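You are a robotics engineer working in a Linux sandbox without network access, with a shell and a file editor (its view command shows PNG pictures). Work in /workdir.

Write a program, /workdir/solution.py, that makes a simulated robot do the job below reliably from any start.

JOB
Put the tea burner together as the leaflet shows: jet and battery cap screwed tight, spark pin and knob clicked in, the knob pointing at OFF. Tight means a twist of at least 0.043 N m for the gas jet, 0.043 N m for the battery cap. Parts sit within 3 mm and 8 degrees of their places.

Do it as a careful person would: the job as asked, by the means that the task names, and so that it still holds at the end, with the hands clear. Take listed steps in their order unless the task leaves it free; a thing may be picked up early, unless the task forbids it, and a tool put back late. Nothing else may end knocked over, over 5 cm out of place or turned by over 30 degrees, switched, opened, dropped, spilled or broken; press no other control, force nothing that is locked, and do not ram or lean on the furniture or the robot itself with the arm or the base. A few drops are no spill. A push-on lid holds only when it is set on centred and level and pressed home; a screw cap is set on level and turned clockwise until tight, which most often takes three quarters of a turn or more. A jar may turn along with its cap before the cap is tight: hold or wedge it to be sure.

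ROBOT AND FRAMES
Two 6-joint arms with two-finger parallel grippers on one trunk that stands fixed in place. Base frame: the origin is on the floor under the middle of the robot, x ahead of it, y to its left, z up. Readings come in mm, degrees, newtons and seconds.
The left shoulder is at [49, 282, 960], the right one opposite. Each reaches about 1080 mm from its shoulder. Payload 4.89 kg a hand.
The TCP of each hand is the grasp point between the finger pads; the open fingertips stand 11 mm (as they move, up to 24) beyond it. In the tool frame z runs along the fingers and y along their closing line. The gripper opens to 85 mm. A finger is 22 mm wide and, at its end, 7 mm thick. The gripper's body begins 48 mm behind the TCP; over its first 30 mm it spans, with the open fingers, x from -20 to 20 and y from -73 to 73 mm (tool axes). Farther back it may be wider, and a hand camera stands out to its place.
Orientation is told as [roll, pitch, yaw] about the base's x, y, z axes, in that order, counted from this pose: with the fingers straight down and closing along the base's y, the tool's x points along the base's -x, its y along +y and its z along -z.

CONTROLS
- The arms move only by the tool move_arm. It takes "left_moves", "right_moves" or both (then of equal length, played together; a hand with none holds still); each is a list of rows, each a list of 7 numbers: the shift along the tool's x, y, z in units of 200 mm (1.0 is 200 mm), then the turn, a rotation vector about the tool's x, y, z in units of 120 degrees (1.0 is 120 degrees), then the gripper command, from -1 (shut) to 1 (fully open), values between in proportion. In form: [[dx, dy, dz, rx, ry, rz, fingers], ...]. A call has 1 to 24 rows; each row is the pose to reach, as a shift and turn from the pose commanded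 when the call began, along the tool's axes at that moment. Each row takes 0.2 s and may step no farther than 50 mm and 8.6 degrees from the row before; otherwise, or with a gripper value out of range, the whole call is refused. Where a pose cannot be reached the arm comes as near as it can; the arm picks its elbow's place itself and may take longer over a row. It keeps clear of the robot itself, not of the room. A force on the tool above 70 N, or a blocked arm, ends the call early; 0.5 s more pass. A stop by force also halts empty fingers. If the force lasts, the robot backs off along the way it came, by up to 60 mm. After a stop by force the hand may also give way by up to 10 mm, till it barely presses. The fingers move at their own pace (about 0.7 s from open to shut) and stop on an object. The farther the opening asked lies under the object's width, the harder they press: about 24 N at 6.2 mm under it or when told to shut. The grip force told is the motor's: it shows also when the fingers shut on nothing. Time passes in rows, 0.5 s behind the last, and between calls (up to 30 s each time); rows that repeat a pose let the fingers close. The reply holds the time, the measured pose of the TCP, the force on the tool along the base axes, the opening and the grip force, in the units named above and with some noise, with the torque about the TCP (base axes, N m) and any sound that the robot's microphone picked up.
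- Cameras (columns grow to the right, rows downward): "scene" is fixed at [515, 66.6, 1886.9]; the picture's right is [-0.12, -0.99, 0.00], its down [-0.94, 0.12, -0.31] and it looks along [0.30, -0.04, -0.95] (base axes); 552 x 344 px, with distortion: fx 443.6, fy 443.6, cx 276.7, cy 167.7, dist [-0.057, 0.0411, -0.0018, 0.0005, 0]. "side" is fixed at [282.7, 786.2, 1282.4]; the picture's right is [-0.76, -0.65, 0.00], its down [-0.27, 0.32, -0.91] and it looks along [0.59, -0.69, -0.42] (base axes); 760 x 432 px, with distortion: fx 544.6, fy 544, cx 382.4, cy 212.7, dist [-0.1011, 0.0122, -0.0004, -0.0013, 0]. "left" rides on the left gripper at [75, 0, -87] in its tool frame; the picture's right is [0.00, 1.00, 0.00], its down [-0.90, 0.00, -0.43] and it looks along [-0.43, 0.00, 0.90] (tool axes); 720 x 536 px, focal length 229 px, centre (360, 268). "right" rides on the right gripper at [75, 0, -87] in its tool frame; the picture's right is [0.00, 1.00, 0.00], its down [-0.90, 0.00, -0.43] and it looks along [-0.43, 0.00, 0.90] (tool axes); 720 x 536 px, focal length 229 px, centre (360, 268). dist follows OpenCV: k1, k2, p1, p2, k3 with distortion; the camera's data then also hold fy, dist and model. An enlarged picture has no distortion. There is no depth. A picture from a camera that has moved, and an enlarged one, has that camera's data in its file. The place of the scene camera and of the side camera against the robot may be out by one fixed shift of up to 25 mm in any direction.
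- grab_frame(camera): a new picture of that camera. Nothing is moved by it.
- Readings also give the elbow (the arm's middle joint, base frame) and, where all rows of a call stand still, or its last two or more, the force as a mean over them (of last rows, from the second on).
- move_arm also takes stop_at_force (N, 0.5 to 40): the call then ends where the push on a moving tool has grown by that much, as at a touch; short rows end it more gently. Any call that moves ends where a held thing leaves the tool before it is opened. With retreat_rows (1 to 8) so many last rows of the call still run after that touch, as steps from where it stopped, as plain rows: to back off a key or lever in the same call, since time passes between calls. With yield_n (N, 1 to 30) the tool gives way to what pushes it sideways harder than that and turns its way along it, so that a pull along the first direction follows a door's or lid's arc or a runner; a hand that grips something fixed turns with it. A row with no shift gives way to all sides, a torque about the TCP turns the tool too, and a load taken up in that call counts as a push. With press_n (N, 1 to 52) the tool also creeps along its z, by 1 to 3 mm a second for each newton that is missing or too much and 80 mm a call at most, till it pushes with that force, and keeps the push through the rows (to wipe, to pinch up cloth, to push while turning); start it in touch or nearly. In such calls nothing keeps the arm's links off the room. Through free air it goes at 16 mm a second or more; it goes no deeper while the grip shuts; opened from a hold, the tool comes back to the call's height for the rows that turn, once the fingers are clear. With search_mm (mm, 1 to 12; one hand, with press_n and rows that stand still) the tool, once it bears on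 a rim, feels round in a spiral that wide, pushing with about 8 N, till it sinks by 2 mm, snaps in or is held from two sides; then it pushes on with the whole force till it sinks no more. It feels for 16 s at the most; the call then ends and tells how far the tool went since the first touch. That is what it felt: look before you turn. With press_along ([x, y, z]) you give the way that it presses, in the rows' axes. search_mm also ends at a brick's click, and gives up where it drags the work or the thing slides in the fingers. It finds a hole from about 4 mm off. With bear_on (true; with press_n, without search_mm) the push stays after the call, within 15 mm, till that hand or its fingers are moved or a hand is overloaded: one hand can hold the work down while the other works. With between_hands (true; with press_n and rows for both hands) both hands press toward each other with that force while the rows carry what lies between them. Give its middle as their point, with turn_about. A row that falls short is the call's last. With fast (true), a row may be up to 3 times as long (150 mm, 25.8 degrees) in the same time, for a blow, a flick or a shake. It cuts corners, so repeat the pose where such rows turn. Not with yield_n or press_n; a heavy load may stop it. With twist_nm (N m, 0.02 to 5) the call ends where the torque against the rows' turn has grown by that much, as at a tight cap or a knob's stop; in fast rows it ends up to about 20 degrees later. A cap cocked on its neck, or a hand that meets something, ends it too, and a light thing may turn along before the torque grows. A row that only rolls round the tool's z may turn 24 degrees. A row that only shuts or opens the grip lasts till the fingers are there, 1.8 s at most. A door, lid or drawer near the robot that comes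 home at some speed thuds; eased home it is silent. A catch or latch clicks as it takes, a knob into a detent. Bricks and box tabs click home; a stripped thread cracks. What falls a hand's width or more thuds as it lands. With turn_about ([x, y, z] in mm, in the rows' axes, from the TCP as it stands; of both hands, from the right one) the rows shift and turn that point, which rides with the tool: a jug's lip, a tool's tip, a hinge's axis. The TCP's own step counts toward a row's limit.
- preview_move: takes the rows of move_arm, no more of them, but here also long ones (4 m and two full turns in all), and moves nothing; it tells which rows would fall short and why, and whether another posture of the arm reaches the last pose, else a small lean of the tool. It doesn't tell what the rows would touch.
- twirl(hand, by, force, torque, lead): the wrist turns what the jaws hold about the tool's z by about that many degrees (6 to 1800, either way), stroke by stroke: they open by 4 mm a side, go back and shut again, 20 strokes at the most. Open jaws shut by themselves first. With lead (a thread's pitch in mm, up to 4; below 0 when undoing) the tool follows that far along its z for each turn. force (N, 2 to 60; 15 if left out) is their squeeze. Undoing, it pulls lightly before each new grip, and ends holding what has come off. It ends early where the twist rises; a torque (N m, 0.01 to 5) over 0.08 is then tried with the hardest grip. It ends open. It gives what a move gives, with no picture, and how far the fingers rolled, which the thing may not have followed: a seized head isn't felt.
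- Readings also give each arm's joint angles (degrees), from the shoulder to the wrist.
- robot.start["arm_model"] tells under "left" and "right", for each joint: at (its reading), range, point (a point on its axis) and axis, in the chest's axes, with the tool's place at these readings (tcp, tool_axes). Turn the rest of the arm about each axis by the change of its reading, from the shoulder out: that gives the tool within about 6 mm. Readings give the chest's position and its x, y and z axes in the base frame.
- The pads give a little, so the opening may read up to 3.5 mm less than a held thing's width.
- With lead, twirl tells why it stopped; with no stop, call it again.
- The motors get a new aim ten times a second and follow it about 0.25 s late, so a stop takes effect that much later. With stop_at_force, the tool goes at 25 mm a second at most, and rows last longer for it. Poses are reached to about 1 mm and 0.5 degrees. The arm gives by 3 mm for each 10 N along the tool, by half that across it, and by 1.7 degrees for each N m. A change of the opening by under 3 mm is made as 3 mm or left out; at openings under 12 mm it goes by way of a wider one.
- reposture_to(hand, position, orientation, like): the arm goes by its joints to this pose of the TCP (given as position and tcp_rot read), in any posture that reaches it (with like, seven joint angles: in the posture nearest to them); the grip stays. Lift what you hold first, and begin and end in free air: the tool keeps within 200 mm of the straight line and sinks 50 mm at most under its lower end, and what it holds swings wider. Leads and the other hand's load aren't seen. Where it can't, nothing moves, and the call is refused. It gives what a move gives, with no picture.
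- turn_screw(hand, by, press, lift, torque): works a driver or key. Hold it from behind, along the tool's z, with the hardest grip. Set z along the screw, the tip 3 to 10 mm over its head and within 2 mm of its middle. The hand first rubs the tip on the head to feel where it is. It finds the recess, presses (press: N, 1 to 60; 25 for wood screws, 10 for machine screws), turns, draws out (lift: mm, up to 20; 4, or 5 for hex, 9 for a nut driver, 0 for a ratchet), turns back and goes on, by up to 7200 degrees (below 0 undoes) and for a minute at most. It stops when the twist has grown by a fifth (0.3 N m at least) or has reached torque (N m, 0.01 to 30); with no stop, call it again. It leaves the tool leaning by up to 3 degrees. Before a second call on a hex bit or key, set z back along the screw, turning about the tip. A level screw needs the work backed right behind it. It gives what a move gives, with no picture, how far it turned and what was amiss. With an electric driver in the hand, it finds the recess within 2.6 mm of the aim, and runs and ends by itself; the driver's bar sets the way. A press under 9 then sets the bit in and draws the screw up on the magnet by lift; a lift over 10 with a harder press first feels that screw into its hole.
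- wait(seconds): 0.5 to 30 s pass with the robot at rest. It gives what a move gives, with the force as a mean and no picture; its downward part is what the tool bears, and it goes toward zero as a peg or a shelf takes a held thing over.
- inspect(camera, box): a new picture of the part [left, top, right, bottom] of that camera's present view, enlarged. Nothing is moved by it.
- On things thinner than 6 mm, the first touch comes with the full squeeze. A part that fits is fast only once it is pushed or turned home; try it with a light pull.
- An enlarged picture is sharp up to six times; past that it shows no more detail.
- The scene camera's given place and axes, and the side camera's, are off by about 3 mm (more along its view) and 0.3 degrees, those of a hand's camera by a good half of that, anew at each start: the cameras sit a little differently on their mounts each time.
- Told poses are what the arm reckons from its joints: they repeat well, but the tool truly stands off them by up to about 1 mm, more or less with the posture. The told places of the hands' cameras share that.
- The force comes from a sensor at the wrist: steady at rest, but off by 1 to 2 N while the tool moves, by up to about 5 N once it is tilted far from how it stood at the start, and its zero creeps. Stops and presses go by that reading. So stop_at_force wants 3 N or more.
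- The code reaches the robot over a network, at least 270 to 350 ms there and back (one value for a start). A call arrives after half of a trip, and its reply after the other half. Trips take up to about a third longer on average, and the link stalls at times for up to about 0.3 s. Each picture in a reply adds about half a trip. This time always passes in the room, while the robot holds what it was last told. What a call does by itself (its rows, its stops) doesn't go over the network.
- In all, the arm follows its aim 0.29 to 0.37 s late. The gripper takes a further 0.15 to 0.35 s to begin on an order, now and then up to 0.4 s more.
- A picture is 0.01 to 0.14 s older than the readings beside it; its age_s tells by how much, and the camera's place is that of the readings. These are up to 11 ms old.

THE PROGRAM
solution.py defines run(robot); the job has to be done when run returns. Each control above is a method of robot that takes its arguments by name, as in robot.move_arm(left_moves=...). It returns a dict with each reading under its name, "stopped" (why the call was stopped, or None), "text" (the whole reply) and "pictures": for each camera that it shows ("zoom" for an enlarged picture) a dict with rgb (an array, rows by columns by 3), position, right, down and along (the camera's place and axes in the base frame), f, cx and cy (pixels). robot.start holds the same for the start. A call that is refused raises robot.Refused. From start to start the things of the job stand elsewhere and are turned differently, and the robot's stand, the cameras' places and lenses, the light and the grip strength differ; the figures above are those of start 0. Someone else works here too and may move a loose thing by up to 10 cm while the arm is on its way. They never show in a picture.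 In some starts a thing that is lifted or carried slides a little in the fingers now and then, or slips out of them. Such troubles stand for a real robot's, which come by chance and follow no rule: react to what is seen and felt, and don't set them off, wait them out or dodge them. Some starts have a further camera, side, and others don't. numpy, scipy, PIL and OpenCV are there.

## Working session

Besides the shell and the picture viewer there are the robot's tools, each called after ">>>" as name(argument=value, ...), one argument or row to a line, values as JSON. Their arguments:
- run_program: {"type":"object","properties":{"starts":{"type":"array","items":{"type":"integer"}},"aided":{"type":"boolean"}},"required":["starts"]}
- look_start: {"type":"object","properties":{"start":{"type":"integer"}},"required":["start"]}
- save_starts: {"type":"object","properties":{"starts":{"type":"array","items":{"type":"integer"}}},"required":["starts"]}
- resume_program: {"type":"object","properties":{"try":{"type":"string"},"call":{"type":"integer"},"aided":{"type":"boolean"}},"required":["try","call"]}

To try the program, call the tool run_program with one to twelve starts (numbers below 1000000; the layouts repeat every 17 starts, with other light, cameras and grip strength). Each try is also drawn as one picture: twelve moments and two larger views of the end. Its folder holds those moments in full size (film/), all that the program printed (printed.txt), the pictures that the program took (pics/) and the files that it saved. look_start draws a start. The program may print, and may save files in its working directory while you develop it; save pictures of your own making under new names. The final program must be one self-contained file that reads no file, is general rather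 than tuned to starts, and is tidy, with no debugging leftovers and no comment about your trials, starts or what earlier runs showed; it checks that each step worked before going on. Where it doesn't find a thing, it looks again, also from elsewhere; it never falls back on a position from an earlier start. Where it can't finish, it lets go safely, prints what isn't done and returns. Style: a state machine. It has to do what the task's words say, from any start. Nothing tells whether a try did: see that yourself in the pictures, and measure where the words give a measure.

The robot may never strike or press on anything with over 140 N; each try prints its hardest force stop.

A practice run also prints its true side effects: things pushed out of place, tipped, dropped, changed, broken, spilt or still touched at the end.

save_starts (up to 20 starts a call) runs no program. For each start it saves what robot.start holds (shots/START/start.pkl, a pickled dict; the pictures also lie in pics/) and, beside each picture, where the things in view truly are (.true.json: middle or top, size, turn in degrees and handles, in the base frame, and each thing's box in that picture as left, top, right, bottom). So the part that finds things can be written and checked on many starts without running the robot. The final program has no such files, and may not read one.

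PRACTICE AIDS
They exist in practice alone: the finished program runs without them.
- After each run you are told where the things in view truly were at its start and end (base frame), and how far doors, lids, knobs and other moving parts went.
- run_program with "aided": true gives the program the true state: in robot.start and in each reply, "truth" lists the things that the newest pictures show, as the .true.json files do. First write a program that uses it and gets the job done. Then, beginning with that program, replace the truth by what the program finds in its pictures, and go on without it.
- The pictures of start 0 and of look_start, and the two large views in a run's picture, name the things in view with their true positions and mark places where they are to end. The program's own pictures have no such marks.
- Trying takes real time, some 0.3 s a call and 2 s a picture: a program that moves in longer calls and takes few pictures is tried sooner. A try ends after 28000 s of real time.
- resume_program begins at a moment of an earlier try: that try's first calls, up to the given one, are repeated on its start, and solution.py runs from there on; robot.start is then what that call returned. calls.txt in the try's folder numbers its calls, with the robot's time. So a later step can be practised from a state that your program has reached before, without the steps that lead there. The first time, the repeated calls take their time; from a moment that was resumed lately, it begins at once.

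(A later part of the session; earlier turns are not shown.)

```bash
cd /workdir; ls; ls dev; wc -l dev/*.py; cat dev/p1_geometry.py dev/p2_shapes.py dev/p3_parts.py
```

```text
__pycache__
dev
pics
runs
shots
solution.py
start0
summ.py
aid.py
build.sh
core.py
dbg.py
dv.py
e1.py
e2.py
e3.py
e4.py
e5.py
fake.py
kin0.py
lib0.py
m1.py
m2.py
m3.py
m4.py
meas.py
mk.sh
mont.py
p1_geometry.py
p2_shapes.py
p3_parts.py
p4_vision.py
p5_arm.py
p6_plan.py
p8_job.py
t1.py
t2.py
t3.py
t4.py
t5.py
t6.py
t7.py
t8.py
t9.py
vs.py
x1.py
x2.py
    14 dev/aid.py
  1022 dev/core.py
    34 dev/dbg.py
    63 dev/dv.py
    11 dev/e1.py
    27 dev/e2.py
    20 dev/e3.py
    17 dev/e4.py
    25 dev/e5.py
    27 dev/fake.py
     9 dev/kin0.py
    61 dev/lib0.py
    10 dev/m1.py
     4 dev/m2.py
    15 dev/m3.py
    17 dev/m4.py
    45 dev/meas.py
    17 dev/mont.py
    81 dev/p1_geometry.py
   129 dev/p2_shapes.py
    52 dev/p3_parts.py
   150 dev/p4_vision.py
   231 dev/p5_arm.py
   183 dev/p6_plan.py
   162 dev/p8_job.py
    14 dev/t1.py
    25 dev/t2.py
    15 dev/t3.py
    14 dev/t4.py
    18 dev/t5.py
    15 dev/t6.py
    16 dev/t7.py
    21 dev/t8.py
    15 dev/t9.py
     9 dev/vs.py
    15 dev/x1.py
    42 dev/x2.py
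  2645 total
"""Puts the tea burner together as its leaflet shows.

Lengths are in mm, angles in degrees, and a pose is a 4 x 4 matrix in the base frame.
"""
import functools
import math
from dataclasses import dataclass

import cv2
import numpy as np
from scipy.spatial.transform import Rotation

# ---------------------------------------------------------------- poses

UP = np.array([0.0, 0.0, 1.0])
FINGERS_DOWN = np.diag([-1.0, 1.0, -1.0, 1.0])
NO_POINTS = np.zeros((0, 3))


def shift(x=0.0, y=0.0, z=0.0):
    pose = np.eye(4)
    pose[:3, 3] = x, y, z
    return pose


def turn(x=0.0, y=0.0, z=0.0):
    """The pose turned by this rotation vector."""
    pose = np.eye(4)
    pose[:3, :3] = cv2.Rodrigues(np.radians([x, y, z]).astype(float))[0]
    return pose


def turn_of(pose):
    return np.degrees(Rotation.from_matrix(pose[:3, :3]).as_rotvec())


def inv(pose):
    return np.linalg.inv(pose)


def moved(pose, points):
    return np.asarray(points, float) @ pose[:3, :3].T + pose[:3, 3]


def turned_about(pose, point, rotation):
    return shift(*point) @ rotation @ shift(*-np.asarray(point, float)) @ pose


def norm(vector):
    return float(np.linalg.norm(vector))


def unit(vectors):
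    vectors = np.asarray(vectors, float)
    return vectors / (np.linalg.norm(vectors, axis=-1, keepdims=True) + 1e-12)


def wrap(angle, period=360.0):
    return (angle + period / 2) % period - period / 2


def heading(vector):
    return math.degrees(math.atan2(vector[1], vector[0]))


def angle_between(a, b):
    return math.degrees(math.acos(np.clip(unit(a) @ unit(b), -1.0, 1.0)))


def tilt_of(pose):
    return angle_between(pose[:3, 2], UP)


def swing(a, b):
    """The shortest turn that takes direction a to direction b."""
    axis = np.cross(a, b)
    if norm(axis) < 1e-9:
        axis = np.cross(a, [0.6, 0.8, 0.0])
    return turn(*unit(axis) * angle_between(a, b))


# ---------------------------------------------------------------- shapes

TABLE, BLACK, GREY, BRASS, RED, WOOD, BLUE, OTHER, UNSEEN = range(9)


class Shape:
    """A solid as surface points with their paint, sharp edges, and round walls.

    An edge point is four vectors: its place, its tangent and the normals of the faces that meet there.
    """

    def __init__(self, *pieces):
        self.points = np.zeros((0, 3))
        self.paint = np.zeros(0, int)
        self.edges = np.zeros((0, 4, 3))
        self.walls = []
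        for piece in pieces:
            self.add(piece.points, piece.paint, piece.edges, piece.walls)

    def add(self, points=(), paint=0, edges=(), walls=()):
        points = np.reshape(points, (-1, 3))
        self.points = np.vstack([self.points, points])
        self.paint = np.concatenate([self.paint, np.broadcast_to(paint, len(points))])
        self.edges = np.vstack([self.edges, np.reshape(edges, (-1, 4, 3))])
        self.walls += list(walls)
        return self

    def at(self, pose):
        walls = [(pose @ frame, a, b) for frame, a, b in self.walls]
        return Shape().add(moved(pose, self.points), self.paint, moved_edges(pose, self.edges), walls)

    def around(self, *angles):
        return Shape(*[self.at(turn(z=a)) for a in angles])

    def where(self, keep):
        on_face = keep(self.points)
        return Shape().add(self.points[on_face], self.paint[on_face], self.edges[keep(self.edges[:, 0])], self.walls)

    def outline(self, eye):
        """The edges that face the eye, with the sides of the round walls."""
        facing = (self.edges[:, 2:] * unit(eye - self.edges[:, :1])).sum(2).max(1) > 0
        edges = [self.edges[facing]]
        for frame, (r0, z0), (r1, z1) in self.walls:
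            ex, ey, ez = moved(inv(frame), eye)
            cosine = (r0 + (r1 - r0) * (ez - z0) / (z1 - z0)) / max(math.hypot(ex, ey), 1e-6)
            for side in (-1, 1) if abs(cosine) < 1 else ():
                bearing = turn(z=heading([ex, ey]) + side * math.degrees(math.acos(cosine)))
                normal = [z1 - z0, 0, r0 - r1]
                edges.append(moved_edges(frame @ bearing, edge_line([r0, 0, z0], [r1, 0, z1], normal, normal)))
        return np.vstack(edges)


def moved_edges(pose, edges):
    edges = edges @ pose[:3, :3].T
    edges[:, 0] += pose[:3, 3]
    return edges


def spaced(a, b, step):
    a, b = np.asarray(a, float), np.asarray(b, float)
    count = max(1, math.ceil(norm(b - a) / step))
    return a + np.outer((np.arange(count) + 0.5) / count, b - a)


def edge_line(a, b, *normals):
    return np.stack(np.broadcast_arrays(spaced(a, b, 0.8), unit(np.subtract(b, a)), *unit(normals)), 1)


def circle(radius, z, step):
    a = np.linspace(0, 2 * np.pi, max(8, math.ceil(2 * np.pi * radius / step)), endpoint=False)
    return np.stack([radius * np.cos(a), radius * np.sin(a), np.full(len(a), float(z))], 1)


def lathe(paint, *profile, step=0.7):
    """A profile of (radius, height) corners turned round z; an outer wall runs upward."""
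    shape = Shape()
    faces = {}
    for a, b in zip(profile, profile[1:]):
        shape.add(np.vstack([circle(r, z, step) for r, z in [a, *spaced(a, b, step), b]]), paint)
        if b[1] > a[1] + 1.5:
            shape.add(walls=[(np.eye(4), a, b)])
        for corner in (a, b):
            faces.setdefault(corner, []).append(unit([b[1] - a[1], a[0] - b[0]]))
    for (r, z), normals in faces.items():
        if r > 0:
            rim = circle(r, z, 0.8)
            outward = unit(rim * [1, 1, 0])
            sides = [n[0] * outward + n[1] * UP for n in (normals[0], normals[-1])]
            shape.add(edges=np.stack([rim, np.cross(UP, outward), *sides], 1))
    return shape


def prism(paint, corners, z0, z1, step=0.7, upright_edges=True):
    """A convex outline, counterclockwise, drawn up from z0 to z1."""
    shape = Shape()
    corners = np.array(corners, float)
    ends = np.roll(corners, -1, 0)
    normals = unit(np.cross(np.pad(ends - corners, ((0, 0), (0, 1))), UP))
    spans = [spaced([a], [b], step)[:, 0] for a, b in zip(corners.min(0), corners.max(0))]
    face = np.stack(np.meshgrid(*spans), -1).reshape(-1, 2)
    heights = np.linspace(z0, z1, math.ceil((z1 - z0) / step) + 1)
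    for a, b, normal, before in zip(corners, ends, normals, np.roll(normals, 1, 0)):
        face = face[(face - a) @ normal[:2] <= 0]
        side = np.vstack([a, spaced(a, b, step)])
        shape.add(np.column_stack([np.tile(side, (len(heights), 1)), np.repeat(heights, len(side))]), paint)
        shape.add(edges=edge_line((*a, z0), (*b, z0), normal, -UP))
        shape.add(edges=edge_line((*a, z1), (*b, z1), normal, UP))
        if upright_edges:
            shape.add(edges=edge_line((*a, z0), (*a, z1), normal, before))
    for z in (z0, z1):
        shape.add(np.column_stack([face, np.full(len(face), float(z))]), paint)
    return shape


def box(paint, x0, x1, y0, y1, z0, z1, step=0.7):
    return prism(paint, [(x0, y0), (x1, y0), (x1, y1), (x0, y1)], z0, z1, step)


def hexagon(across_flats):
    return [moved(turn(z=a), [across_flats / math.sqrt(3), 0, 0])[:2] for a in range(30, 390, 60)]


def rounded(x0, x1, y0, y1, radius):
    middles = [(x1 - radius, y1 - radius), (x0 + radius, y1 - radius),
               (x0 + radius, y0 + radius), (x1 - radius, y0 + radius)]
    return [moved(shift(*m) @ turn(z=90 * k + a), [radius, 0, 0])[:2]
            for k, m in enumerate(middles) for a in (0, 30, 60, 90)]


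# ---------------------------------------------------------------- the things of the job
# Each shape stands on z = 0. The body's origin is under its burner, and x points to its back.

DECK = 70.0
PIN_SOCKET = (36.0, 0.0)
VALVE = (-133.0, -60.0)
BATTERY_TUBE = (-133.0, 65.0)
DIAGONALS = (45, 135, 225, 315)

BODY = Shape(
    prism(GREY, rounded(-169.3, 100.7, -115, 115, 12.5), 8, DECK, 1.4, upright_edges=False),
    Shape(
        lathe(GREY, (15.9, 0), (15.9, 2.2), (15.1, 3), (9, 3)),
        lathe(BRASS, (9, 3), (9, 12.2), (8.2, 13), (2.8, 13), (2.8, 16.5), (2, 18.3), (0, 18.3)),
        lathe(BLACK, (6.5, 0.6), (6.5, 8.3), (3.2, 8.3), (2.3, 7.4)).at(shift(*PIN_SOCKET)),
        lathe(GREY, (7.8, 0), (7.8, 4.8), (5.3, 4.9), (4.4, 4)).at(shift(78)).around(*DIAGONALS),
        lathe(GREY, (8, 0), (8, 7.3), (7.1, 8.3), (3, 8.3)).at(shift(*VALVE)),
        lathe(BRASS, (3, 8.3), (3, 19), (2.1, 20.2), (0, 20.2)).at(shift(*VALVE)),
        lathe(BLACK, (10.5, 0), (10.5, 12), (8.8, 12), (7.8, 11), (7.8, 0)).at(shift(*BATTERY_TUBE)),
    ).at(shift(z=DECK)))

SHAPES = {
    'body': BODY,
    'gas jet': Shape(prism(BRASS, hexagon(14.2), 0, 10), prism(BRASS, hexagon(9.6), 10, 11.5).where(lambda p: p[:, 2] > 11.4)),
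    'drip ring': Shape(
        lathe(GREY, (53, 0), (63.5, 5.5), (65.5, 16), (63.2, 16), (61.3, 8), (52.4, 2.4), (16.8, 2.4))
        .where(lambda p: np.hypot(p[:, 0] - PIN_SOCKET[0], p[:, 1]) > 7.3),
        lathe(GREY, (7.3, 2.4), (7.2, 2.4)).at(shift(*PIN_SOCKET))),
    'spark pin': Shape(
        lathe(GREY, (0, 0), (1.75, 0), (1.75, 7), (5, 7), (5, 32), (4, 33), (1, 33), (1, 39), (0, 39))),
    'burner cup': lathe(GREY, (9.5, 0), (15, 0), (15, 11.5), (29, 22), (29, 33), (26, 33), (25, 32), (25, 25), (9.5, 25), (9.5, 0)),
    'flame ring': lathe(BRASS, (18, 0), (24.4, 0), (24.4, 6), (29, 6), (29, 16), (19, 16), (18, 15), (18, 0)),
    'burner cap': lathe(BLACK, (0, 0), (17.2, 0), (17.2, 6), (27, 6), (27, 11), (0, 12)),
    'pan support': Shape(
        lathe(BLACK, (74.5, 9), (81.5, 9), (81.5, 16), (74.5, 16), (74.5, 9)),
        Shape(lathe(BLACK, (0, 0), (3.3, 0), (3.3, 9)).at(shift(78)), box(BLACK, 73, 83, -2.5, 2.5, 16, 52),
              box(BLACK, 37.5, 83, -2.5, 2.5, 52, 64)).around(*DIAGONALS)),
    'trivet': Shape(
        lathe(GREY, (45, 7), (52, 7), (52, 13), (45, 13), (45, 7)),
        box(GREY, 15.5, 51, -2.3, 2.3, 11, 21).around(0, 90, 180, 270),
        Shape(box(GREY, 45, 52, 3.5, 8, 0, 7), box(GREY, 45, 52, -8, -3.5, 0, 7)).around(*DIAGONALS)),
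    'knob collar': lathe(RED, (8.5, 0), (24, 0), (24, 8), (9.3, 8), (8.5, 7), (8.5, 0)),
    'gas knob': Shape(lathe(BLACK, (0, 0), (19, 0), (19, 8), (0, 8)), box(BLACK, -18.5, 18.5, -5.6, 5.6, 8, 25),
                      box(GREY, 3, 17, -1.5, 1.5, 25.9, 26)),
    'battery': Shape(lathe(BLUE, (0, 0), (7.1, 0), (7.1, 34)), lathe(RED, (7.1, 34), (7.1, 49), (2.7, 49)),
                     lathe(GREY, (2.7, 49), (2.7, 50), (0, 50))),
    'battery cap': lathe(BLACK, (11.5, 0), (15, 0), (15, 22), (13, 24), (0, 24)),
    'block': Shape(box(WOOD, -50, 50, -25, 25, 0, 22).where(lambda p: np.hypot(p[:, 0] + 26, p[:, 1]) > 7.5),
                   lathe(WOOD, (7.6, 22), (7.5, 22)).at(shift(-26)), lathe(WOOD, (2.5, 22), (2.4, 22)).at(shift(26))),
}
```

```bash
cd /workdir; cat dev/x2.py; cat runs/010_start1/printed.txt | cut -c1-260
```

```text
def run(robot):
    job=Job(robot)
    job.poses=poses_of({t['name']:t for t in robot.start['truth']})
    job.poses['gas jet']=shift(648,-249,740)@turn(z=60)
    R=job.hands[1]; call=job.readings.call
    part=job.part=BY_NAME['gas jet']
    part.grips=pinches((0,0,6),14.2,1.8,yaws=(90,),leans=(12,-12))
    job.plan([R])
    steps(job,'gas jet','approach','pick','carry','lower')
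    axis=job.move.target[:3,3].copy()
    def arc(start,by,step,drop=0):
        n=math.ceil(abs(by)/step)
        return [raised(turned_about(start,axis,turn(z=-by*k/n)),-drop*k/n) for k in range(1,n+1)]
    home=raised(job.move.target,job.height()-0.5)@inv(job.held)
    for k in range(12):
        stopped=R.play(arc(home,120 if k==0 else 180,8,0.4),twist_nm=0.06)
        debug.say('STROKE',k,stopped,'height',job.height(),'off',(R.pose@job.held)[:2,3]-axis[:2],'yaw',heading(R.pose[:3,0]))
        call('wait',seconds=0.5)
        if stopped:
            for j in range(2):
                s2=R.play(arc(R.pose,16,2),twist_nm=0.08); call('wait',seconds=0.5)
            if s2: break
        h=job.height()
        R.set_fingers(26)
        view=R.look(moved(job.move.target,part.shape.points[::50]),5)
        p=R.pose@job.held; p=shift(*axis[:2],p[2,3])@turn(z=heading(p[:3,0]))
        q,s=fit_shape(view,part.shape,p,motions_of(z=2,c=15),(),2); debug.say('JET',q,s,'expected',p); debug.fitted(view,'jet',[('gas jet',part.shape,q)])
        back=raised(turned_about(q@inv(job.held),axis,turn(z=180)),0)
        R.play(arc(q@inv(job.held),-180,20),fast=True)
        home=back
        R.set_fingers(SHUT)
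    steps(job,'gas jet','release','check')
    # pose errors
    base=shift(700,-300,900)@FINGERS_DOWN
    R.go(base); cmd=np.eye(4)
    for d in [(0,0,0),(0,0,0),(1,0,0),(1,0,0),(-1,0,0),(0,1,0),(0,-1,0),(0,0,20),(0,0,0),(0,0,-20),(0,0,0),(30,0,0),(-30,0,0),(0,0,0)]:
        call('move_arm',right_moves=[[d[0]/200,d[1]/200,d[2]/200,0,0,0,-1]]); debug.say(d)
    # pad corner
    lean=lambda x,z:shift(x,-400,z)@turn(y=-45)@FINGERS_DOWN@shift(z=-tip_reach(0))
    R.go(lean(640,900)); R.go(lean(640,760)); R.play(paced([R.pose,lean(640,742)],1),stop_at_force=4)
    debug.say('corner',moved(R.pose,[11,0,tip_reach(0)]))
    R.go(lean(640,900))
  0   0.0 calibrated left [75.7, 0.02, -89.25] 0.87
  0   0.0 calibrated right [74.59, 0.46, -86.98] 0.87
  0   0.0 PLAN gas jet right final True cost 4.07 w 14.20 30.20 pick [644.7 -250.9 768.2 | yaw -150.0 tilt 168.0] place [857.9 -162.9 851.2 | yaw -168.0 tilt 168.0]
  1   2.1     move_ l 5 {'fast': True} [470.1, 399.7, 979.9] [-0.1, 0.1, 0.0] F [0.4, -0.7, 0.3] T [0.08, 0.07, 0.04] w 85.30 0.00 
  2   4.1     move_ r 5 {'fast': True} [644.2, -250.6, 846.6] [-0.1, -12.0, 30.1] F [0.0, -0.1, 0.6] T [0.0, 0.02, 0.02] w 30.00 0.10 
  3   4.1 SEEN gas jet [648.0 -249.6 740.1 | yaw -59.9 tilt 0.0] 0.81 moved [-0.04, -0.63, 0.06]
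  4   8.7     move_ r 2 {'stop_at_force': 8} [645.2, -251.8, 768.0] [-0.1, -12.1, 30.1] F [0.2, -0.4, 1.2] T [0.04, 0.06, 0.04] w 30.00 0.20 
  5  10.5     move_ r 1  [645.2, -251.8, 767.9] [-0.1, -12.0, 30.1] F [0.1, -0.3, 1.6] T [0.02, 0.05, 0.03] w 14.10 32.80 
  5  10.5 GRIPPED 14.10 expected 14.20 off [0.53, -0.26, -0.33]
  6  13.8     move_ r 11  [858.7, -163.2, 868.4] [0.3, -12.1, 11.8] F [0.6, -0.1, 0.3] T [-0.01, 0.08, 0.02] w 14.10 32.80 
  7  13.8 HELD [860.7 -162.9 842.2 | yaw -78.1 tilt 1.6] 0.97 shift [1.09, -0.23, -2.01] turn [0.48, 1.7, -0.18]
  7  13.8 MATE [862.7 -162.3 740.1 | yaw -3.0 tilt 0.0] 0.81 moved [1.05, -0.13, 0.1]
  8  16.6     move_ r 11 {'stop_at_force': 5} [859.3, -163.0, 853.7] [0.5, -13.4, 11.8] F [0.3, 0.0, 1.4] T [-0.01, 0.07, 0.03] w 14.10 32.90 stopped in row 8 (right hand): the force on the tool changed by as much as was asked; the commanded pose now lies on t
  8  16.6 LOWERED True height 4.49 off [-0.84, -0.2]
  9  20.8     move_ r 15 {'twist_nm': 0.06} [863.3, -158.6, 853.6] [0.6, -13.6, -108.2] F [-1.9, 1.6, -0.1] T [0.18, 0.02, 0.02] w 14.10 32.80 
  9  20.8 STROKE 0 False height 4.40 off [-0.23, 1.06] yaw 71.80
 10  22.1     wait r 0 {'seconds': 0.5} [863.3, -158.6, 853.6] [0.6, -13.7, -108.3] F [-1.7, 1.8, -0.1] T [0.15, -0.01, 0.01] w 14.10 32.70 
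 11  23.7     move_ r 1  [863.8, -159.6, 853.5] [0.6, -13.7, -108.3] F [-0.8, -0.9, 0.0] T [0.1, -0.12, 0.02] w 26.50 0.00 
 12  23.7 JET [862.7 -162.3 826.0 | yaw 165.0 tilt 0.0] 0.84 expected [862.7 -162.3 827.4 | yaw 161.9 tilt 0.0]
 13  26.8     move_ r 8 {'fast': True} [861.2, -164.0, 851.7] [0.3, -13.8, 55.3] F [1.4, 0.6, 0.6] T [-0.09, 0.21, 0.04] w 26.50 0.00 
 14  28.2     move_ r 2 {'fast': True} [861.8, -165.6, 852.0] [0.8, -13.7, 74.4] F [1.2, 0.7, 0.9] T [-0.11, 0.19, 0.02] w 26.50 0.00 
 15  29.8     move_ r 1  [861.7, -165.8, 852.0] [0.9, -13.7, 74.4] F [0.1, 0.6, 0.9] T [-0.07, 0.17, 0.03] w 14.10 32.50 
 16  34.3     move_ r 21 {'twist_nm': 0.06} [858.5, -161.1, 851.9] [0.4, -13.7, -10.1] F [-0.2, 0.2, 0.0] T [-0.03, 0.1, 0.0] w 14.10 32.90 stopped in row 12 (right hand): the torque grew by the amount asked; the commanded pose is now the measured one
 16  34.3 STROKE 1 True height 2.71 off [-1.5, 0.63] yaw 169.90
 17  35.6     wait r 0 {'seconds': 0.5} [858.5, -161.1, 851.9] [0.4, -13.7, -10.0] F [0.5, 0.8, -0.1] T [-0.08, 0.04, 0.0] w 14.10 33.00 
 18  38.2     move_ r 8 {'twist_nm': 0.08} [858.7, -160.1, 851.7] [0.3, -13.7, -25.8] F [-0.1, 0.0, 0.2] T [0.01, -0.06, 0.03] w 14.10 32.60 
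 19  39.5     wait r 0 {'seconds': 0.5} [858.7, -160.1, 851.7] [0.3, -13.7, -25.8] F [0.1, -0.1, 0.2] T [0.04, -0.04, 0.04] w 14.10 32.90 
 20  42.0     move_ r 8 {'twist_nm': 0.08} [859.6, -159.4, 851.9] [0.3, -13.6, -41.7] F [-0.8, -0.5, -0.2] T [0.08, -0.15, 0.07] w 14.10 32.60 
 21  43.3     wait r 0 {'seconds': 0.5} [859.6, -159.4, 851.9] [0.3, -13.6, -41.7] F [-0.3, -0.6, -0.4] T [0.1, -0.12, 0.05] w 14.10 32.50 
 22  44.9     move_ r 1  [859.6, -159.4, 851.9] [0.3, -13.6, -41.7] F [-0.6, -0.8, 0.0] T [0.09, -0.12, 0.05] w 26.50 0.10 
 23  44.9 JET [862.7 -162.3 826.0 | yaw -131.4 tilt 0.0] 0.94 expected [862.7 -162.3 825.8 | yaw -131.6 tilt 0.0]
 24  48.0     move_ r 8 {'fast': True} [864.3, -165.1, 851.6] [0.5, -13.5, 118.2] F [0.8, 0.6, -0.1] T [-0.06, 0.14, 0.01] w 26.50 0.10 
 25  49.4     move_ r 2 {'fast': True} [864.8, -163.4, 852.4] [0.3, -13.7, 138.5] F [0.6, -0.3, -0.6] T [0.07, 0.13, -0.02] w 26.50 0.10 
 26  51.1     move_ r 1  [864.6, -163.6, 852.4] [0.4, -13.7, 138.4] F [-0.1, -1.2, -0.1] T [0.04, 0.15, -0.01] w 14.10 32.50 
 27  58.5     move_ r 21 {'twist_nm': 0.06} [859.9, -160.9, 851.9] [0.4, -13.7, -24.1] F [-0.3, -0.8, 0.1] T [0.05, -0.08, 0.02] w 14.10 33.00 stopped in row 21 (right hand): the torque grew by the amount asked; the commanded pose is now the measured one
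 27  58.5 STROKE 2 True height 2.71 off [-0.31, 0.19] yaw 155.90
 28  59.8     wait r 0 {'seconds': 0.5} [859.9, -160.9, 851.9] [0.4, -13.7, -24.0] F [-0.5, -0.8, 0.3] T [0.04, -0.08, 0.02] w 14.10 32.50 
 29  62.4     move_ r 8 {'twist_nm': 0.08} [860.5, -160.5, 851.8] [0.4, -13.7, -39.9] F [-0.1, -0.9, -0.2] T [0.12, -0.06, 0.05] w 14.10 33.00 
 30  63.6     wait r 0 {'seconds': 0.5} [860.5, -160.5, 851.8] [0.4, -13.7, -39.9] F [-0.1, -0.8, -0.3] T [0.11, -0.06, 0.05] w 14.10 32.80 
 31  66.2     move_ r 8 {'twist_nm': 0.08} [861.0, -160.0, 851.7] [0.4, -13.7, -55.9] F [-0.3, -1.0, 0.3] T [0.07, -0.07, 0.04] w 14.10 33.00 
 32  67.5     wait r 0 {'seconds': 0.5} [861.0, -160.0, 851.7] [0.4, -13.7, -55.9] F [-0.5, -0.6, 0.3] T [0.04, -0.08, 0.05] w 14.10 32.90 
 33  69.1     move_ r 1  [861.0, -160.0, 851.8] [0.4, -13.7, -55.9] F [-0.3, -0.6, 0.4] T [0.07, -0.06, 0.03] w 26.50 0.10 
 34  69.1 JET [862.7 -162.3 825.5 | yaw -144.2 tilt 0.0] 0.90 expected [862.7 -162.3 825.7 | yaw -145.7 tilt 0.0]
 35  72.2     move_ r 8 {'fast': True} [863.6, -164.4, 851.9] [0.5, -13.9, 105.4] F [1.2, -0.6, 0.3] T [0.09, 0.19, 0.0] w 26.50 0.00 
 36  73.6     move_ r 2 {'fast': True} [864.1, -164.2, 851.2] [0.7, -13.5, 125.7] F [0.6, -0.4, 0.4] T [0.06, 0.1, -0.01] w 26.50 0.00 
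 37  75.2     move_ r 1  [864.4, -164.2, 851.4] [0.7, -13.6, 125.6] F [2.5, 1.2, 0.8] T [0.12, 0.12, -0.02] w 14.10 32.10 
 38  82.7     move_ r 21 {'twist_nm': 0.06} [859.2, -161.2, 851.1] [0.5, -13.5, -14.8] F [-0.3, 0.4, 1.4] T [0.02, 0.03, 0.01] w 14.10 32.10 stopped in row 20 (right hand): the torque grew by the amount asked; the commanded pose is now the measured one
 38  82.7 STROKE 3 True height 1.90 off [-0.93, 0.38] yaw 165.20
 39  84.0     wait r 0 {'seconds': 0.5} [859.2, -161.3, 851.1] [0.5, -13.6, -14.3] F [0.0, 0.7, 0.8] T [-0.03, -0.02, 0.0] w 14.10 32.90 
 40  87.0     move_ r 8 {'twist_nm': 0.08} [859.6, -160.4, 850.9] [0.4, -13.6, -30.3] F [-1.1, -0.3, 0.1] T [0.0, -0.18, 0.05] w 14.10 32.70 
 41  88.2     wait r 0 {'seconds': 0.5} [859.6, -160.4, 850.9] [0.4, -13.6, -30.3] F [-0.9, -0.4, -0.1] T [0.03, -0.18, 0.05] w 14.10 32.80 
 42  90.8     move_ r 8 {'twist_nm': 0.08} [860.2, -159.6, 850.9] [0.5, -13.5, -46.3] F [-0.4, -0.2, 0.3] T [0.08, -0.08, 0.05] w 14.10 32.70 
 43  92.1     wait r 0 {'seconds': 0.5} [860.2, -159.6, 850.9] [0.5, -13.5, -46.3] F [-0.7, -0.4, 0.4] T [0.07, -0.13, 0.05] w 14.10 32.50 
 44  93.9     move_ r 1  [860.2, -159.6, 851.0] [0.5, -13.5, -46.3] F [-0.6, -0.5, 0.1] T [0.05, -0.12, 0.05] w 26.50 0.10 
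 45  93.9 JET [862.7 -162.3 824.6 | yaw -136.6 tilt 0.0] 0.90 expected [862.7 -162.3 824.9 | yaw -136.1 tilt 0.0]
 46  97.0     move_ r 8 {'fast': True} [864.3, -165.1, 850.6] [0.6, -13.7, 113.4] F [1.5, -0.2, 0.4] T [0.04, 0.23, 0.02] w 26.50 0.10 
 47  98.4     move_ r 2 {'fast': True} [864.1, -164.1, 850.6] [0.4, -13.6, 133.0] F [0.9, -0.1, -0.4] T [0.05, 0.14, -0.01] w 26.50 0.00 
 48 100.0     move_ r 1  [864.4, -163.9, 850.7] [0.4, -13.6, 133.1] F [2.5, 1.2, -0.5] T [0.02, 0.11, -0.01] w 14.10 33.00 
 49 105.3     move_ r 21 {'twist_nm': 0.06} [860.5, -163.9, 850.5] [0.4, -13.8, 41.9] F [1.7, 0.3, 0.4] T [-0.03, 0.15, 0.03] w 14.10 32.40 stopped in row 13 (right hand): the torque grew by the amount asked; the commanded pose is now the measured one
 49 105.3 STROKE 4 True height 1.31 off [-0.09, 0.21] yaw -138.10
 50 106.6     wait r 0 {'seconds': 0.5} [860.5, -164.0, 850.5] [0.4, -13.8, 42.4] F [1.1, 0.7, 0.6] T [-0.08, 0.15, 0.01] w 14.10 32.70 
 51 109.2     move_ r 8 {'twist_nm': 0.08} [859.8, -163.4, 850.5] [0.3, -13.8, 26.5] F [0.7, -0.2, 0.5] T [0.0, 0.12, 0.02] w 14.10 32.80 
 52 110.5     wait r 0 {'seconds': 0.5} [859.8, -163.4, 850.5] [0.3, -13.8, 26.4] F [0.8, 0.0, 0.2] T [-0.01, 0.12, 0.02] w 14.10 32.60 
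 53 113.1     move_ r 8 {'twist_nm': 0.08} [859.6, -162.5, 850.4] [0.4, -13.8, 10.5] F [0.3, 0.3, 0.7] T [0.01, 0.11, 0.03] w 14.10 33.00 
 54 114.3     wait r 0 {'seconds': 0.5} [859.6, -162.5, 850.4] [0.4, -13.8, 10.5] F [0.2, 0.2, 0.8] T [0.01, 0.06, 0.03] w 14.10 32.20 
 55 115.9     move_ r 1  [859.6, -162.5, 850.4] [0.4, -13.8, 10.5] F [0.4, 0.2, 0.6] T [-0.03, 0.07, 0.01] w 26.50 0.00 
 56 115.9 JET [862.7 -162.3 824.4 | yaw -81.4 tilt 0.0] 0.88 expected [862.7 -162.3 824.3 | yaw -79.3 tilt 0.0]
 57 119.0     move_ r 8 {'fast': True} [865.6, -162.9, 850.9] [0.6, -13.8, 168.3] F [0.3, 0.0, -0.4] T [0.02, 0.09, -0.03] w 26.50 0.00 
 58 120.4     move_ r 2 {'fast': True} [865.4, -160.1, 849.7] [0.9, -13.5, -176.0] F [0.3, -1.1, -0.8] T [0.16, 0.09, -0.06] w 26.50 0.00 
 59 122.0     move_ r 1  [865.5, -161.2, 849.7] [1.1, -13.5, -176.1] F [-0.1, -3.9, -0.3] T [0.08, 0.05, -0.04] w 14.10 32.80 
 60 125.9     move_ r 21 {'twist_nm': 0.06} [864.3, -164.2, 849.7] [0.4, -13.6, 127.8] F [3.0, -0.4, 0.1] T [0.0, 0.14, 0.0] w 14.10 32.50 stopped in row 10 (right hand): the torque grew by the amount asked; the commanded pose is now the measured one
 60 125.9 STROKE 5 True height 0.50 off [-0.05, 0.25] yaw -52.20
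 61 127.2     wait r 0 {'seconds': 0.5} [864.4, -164.1, 849.7] [0.5, -13.6, 128.1] F [1.3, -0.5, 0.4] T [0.03, 0.18, 0.01] w 14.10 32.60 
 62 129.8     move_ r 8 {'twist_nm': 0.08} [863.6, -164.7, 849.8] [0.4, -13.6, 112.3] F [0.6, -0.3, 0.6] T [0.07, 0.11, -0.01] w 14.10 32.80 
 63 131.0     wait r 0 {'seconds': 0.5} [863.6, -164.7, 849.8] [0.4, -13.6, 112.3] F [0.7, -0.5, 0.9] T [0.07, 0.12, -0.01] w 14.10 32.60 
 64 134.4     move_ r 8 {'twist_nm': 0.08} [863.0, -165.0, 849.7] [0.4, -13.6, 96.1] F [0.9, -0.2, 0.6] T [0.06, 0.15, 0.01] w 14.10 32.90 
 65 135.7     wait r 0 {'seconds': 0.5} [863.0, -165.0, 849.7] [0.4, -13.6, 96.1] F [0.9, 0.3, 0.6] T [-0.03, 0.15, 0.01] w 14.10 33.00 
 66 137.3     move_ r 1  [863.0, -165.0, 849.7] [0.4, -13.6, 96.1] F [0.9, -0.1, 0.4] T [0.03, 0.13, 0.01] w 26.50 0.00 
 67 137.3 JET [862.7 -162.3 824.7 | yaw 6.4 tilt 0.0] 0.96 expected [862.7 -162.3 823.6 | yaw 6.3 tilt 0.0]
 68 139.7     move_ r 8 {'fast': True} [865.4, -160.8, 850.5] [0.9, -13.7, -176.2] F [0.3, -1.1, -0.5] T [0.15, 0.06, -0.06] w 26.50 0.10 
 69 140.9     move_ r 8 {'fast': True} [865.1, -160.1, 850.6] [1.0, -13.8, -176.3] F [0.4, -0.9, -0.3] T [0.13, 0.06, -0.07] w 26.50 0.00 
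 70 142.5     move_ r 1  [865.3, -161.3, 850.5] [1.1, -13.8, -176.4] F [-0.1, -4.0, 0.1] T [0.09, 0.04, -0.05] w 16.00 32.30 
Traceback (most recent call last):
  File "solution.py", line 1052, in run
    stopped=R.play(arc(home,120 if k==0 else 180,8,0.4),twist_nm=0.06)
  File "solution.py", line 616, in play
    if self.readings.call('move_arm', **{f'{self.name}_moves': rows}, **options)['stopped']:
       ~~~~~~~~~~~~~~~~~~^^^^^^^^^^^^^^^^^^^^^^^^^^^^^^^^^^^^^^^^^^^^^^^^^^^^^^^
  File "solution.py", line 527, in call
    reply = getattr(self.robot, control)(**arguments)
Refused: row 1 steps farther than a row can; nothing moved
```

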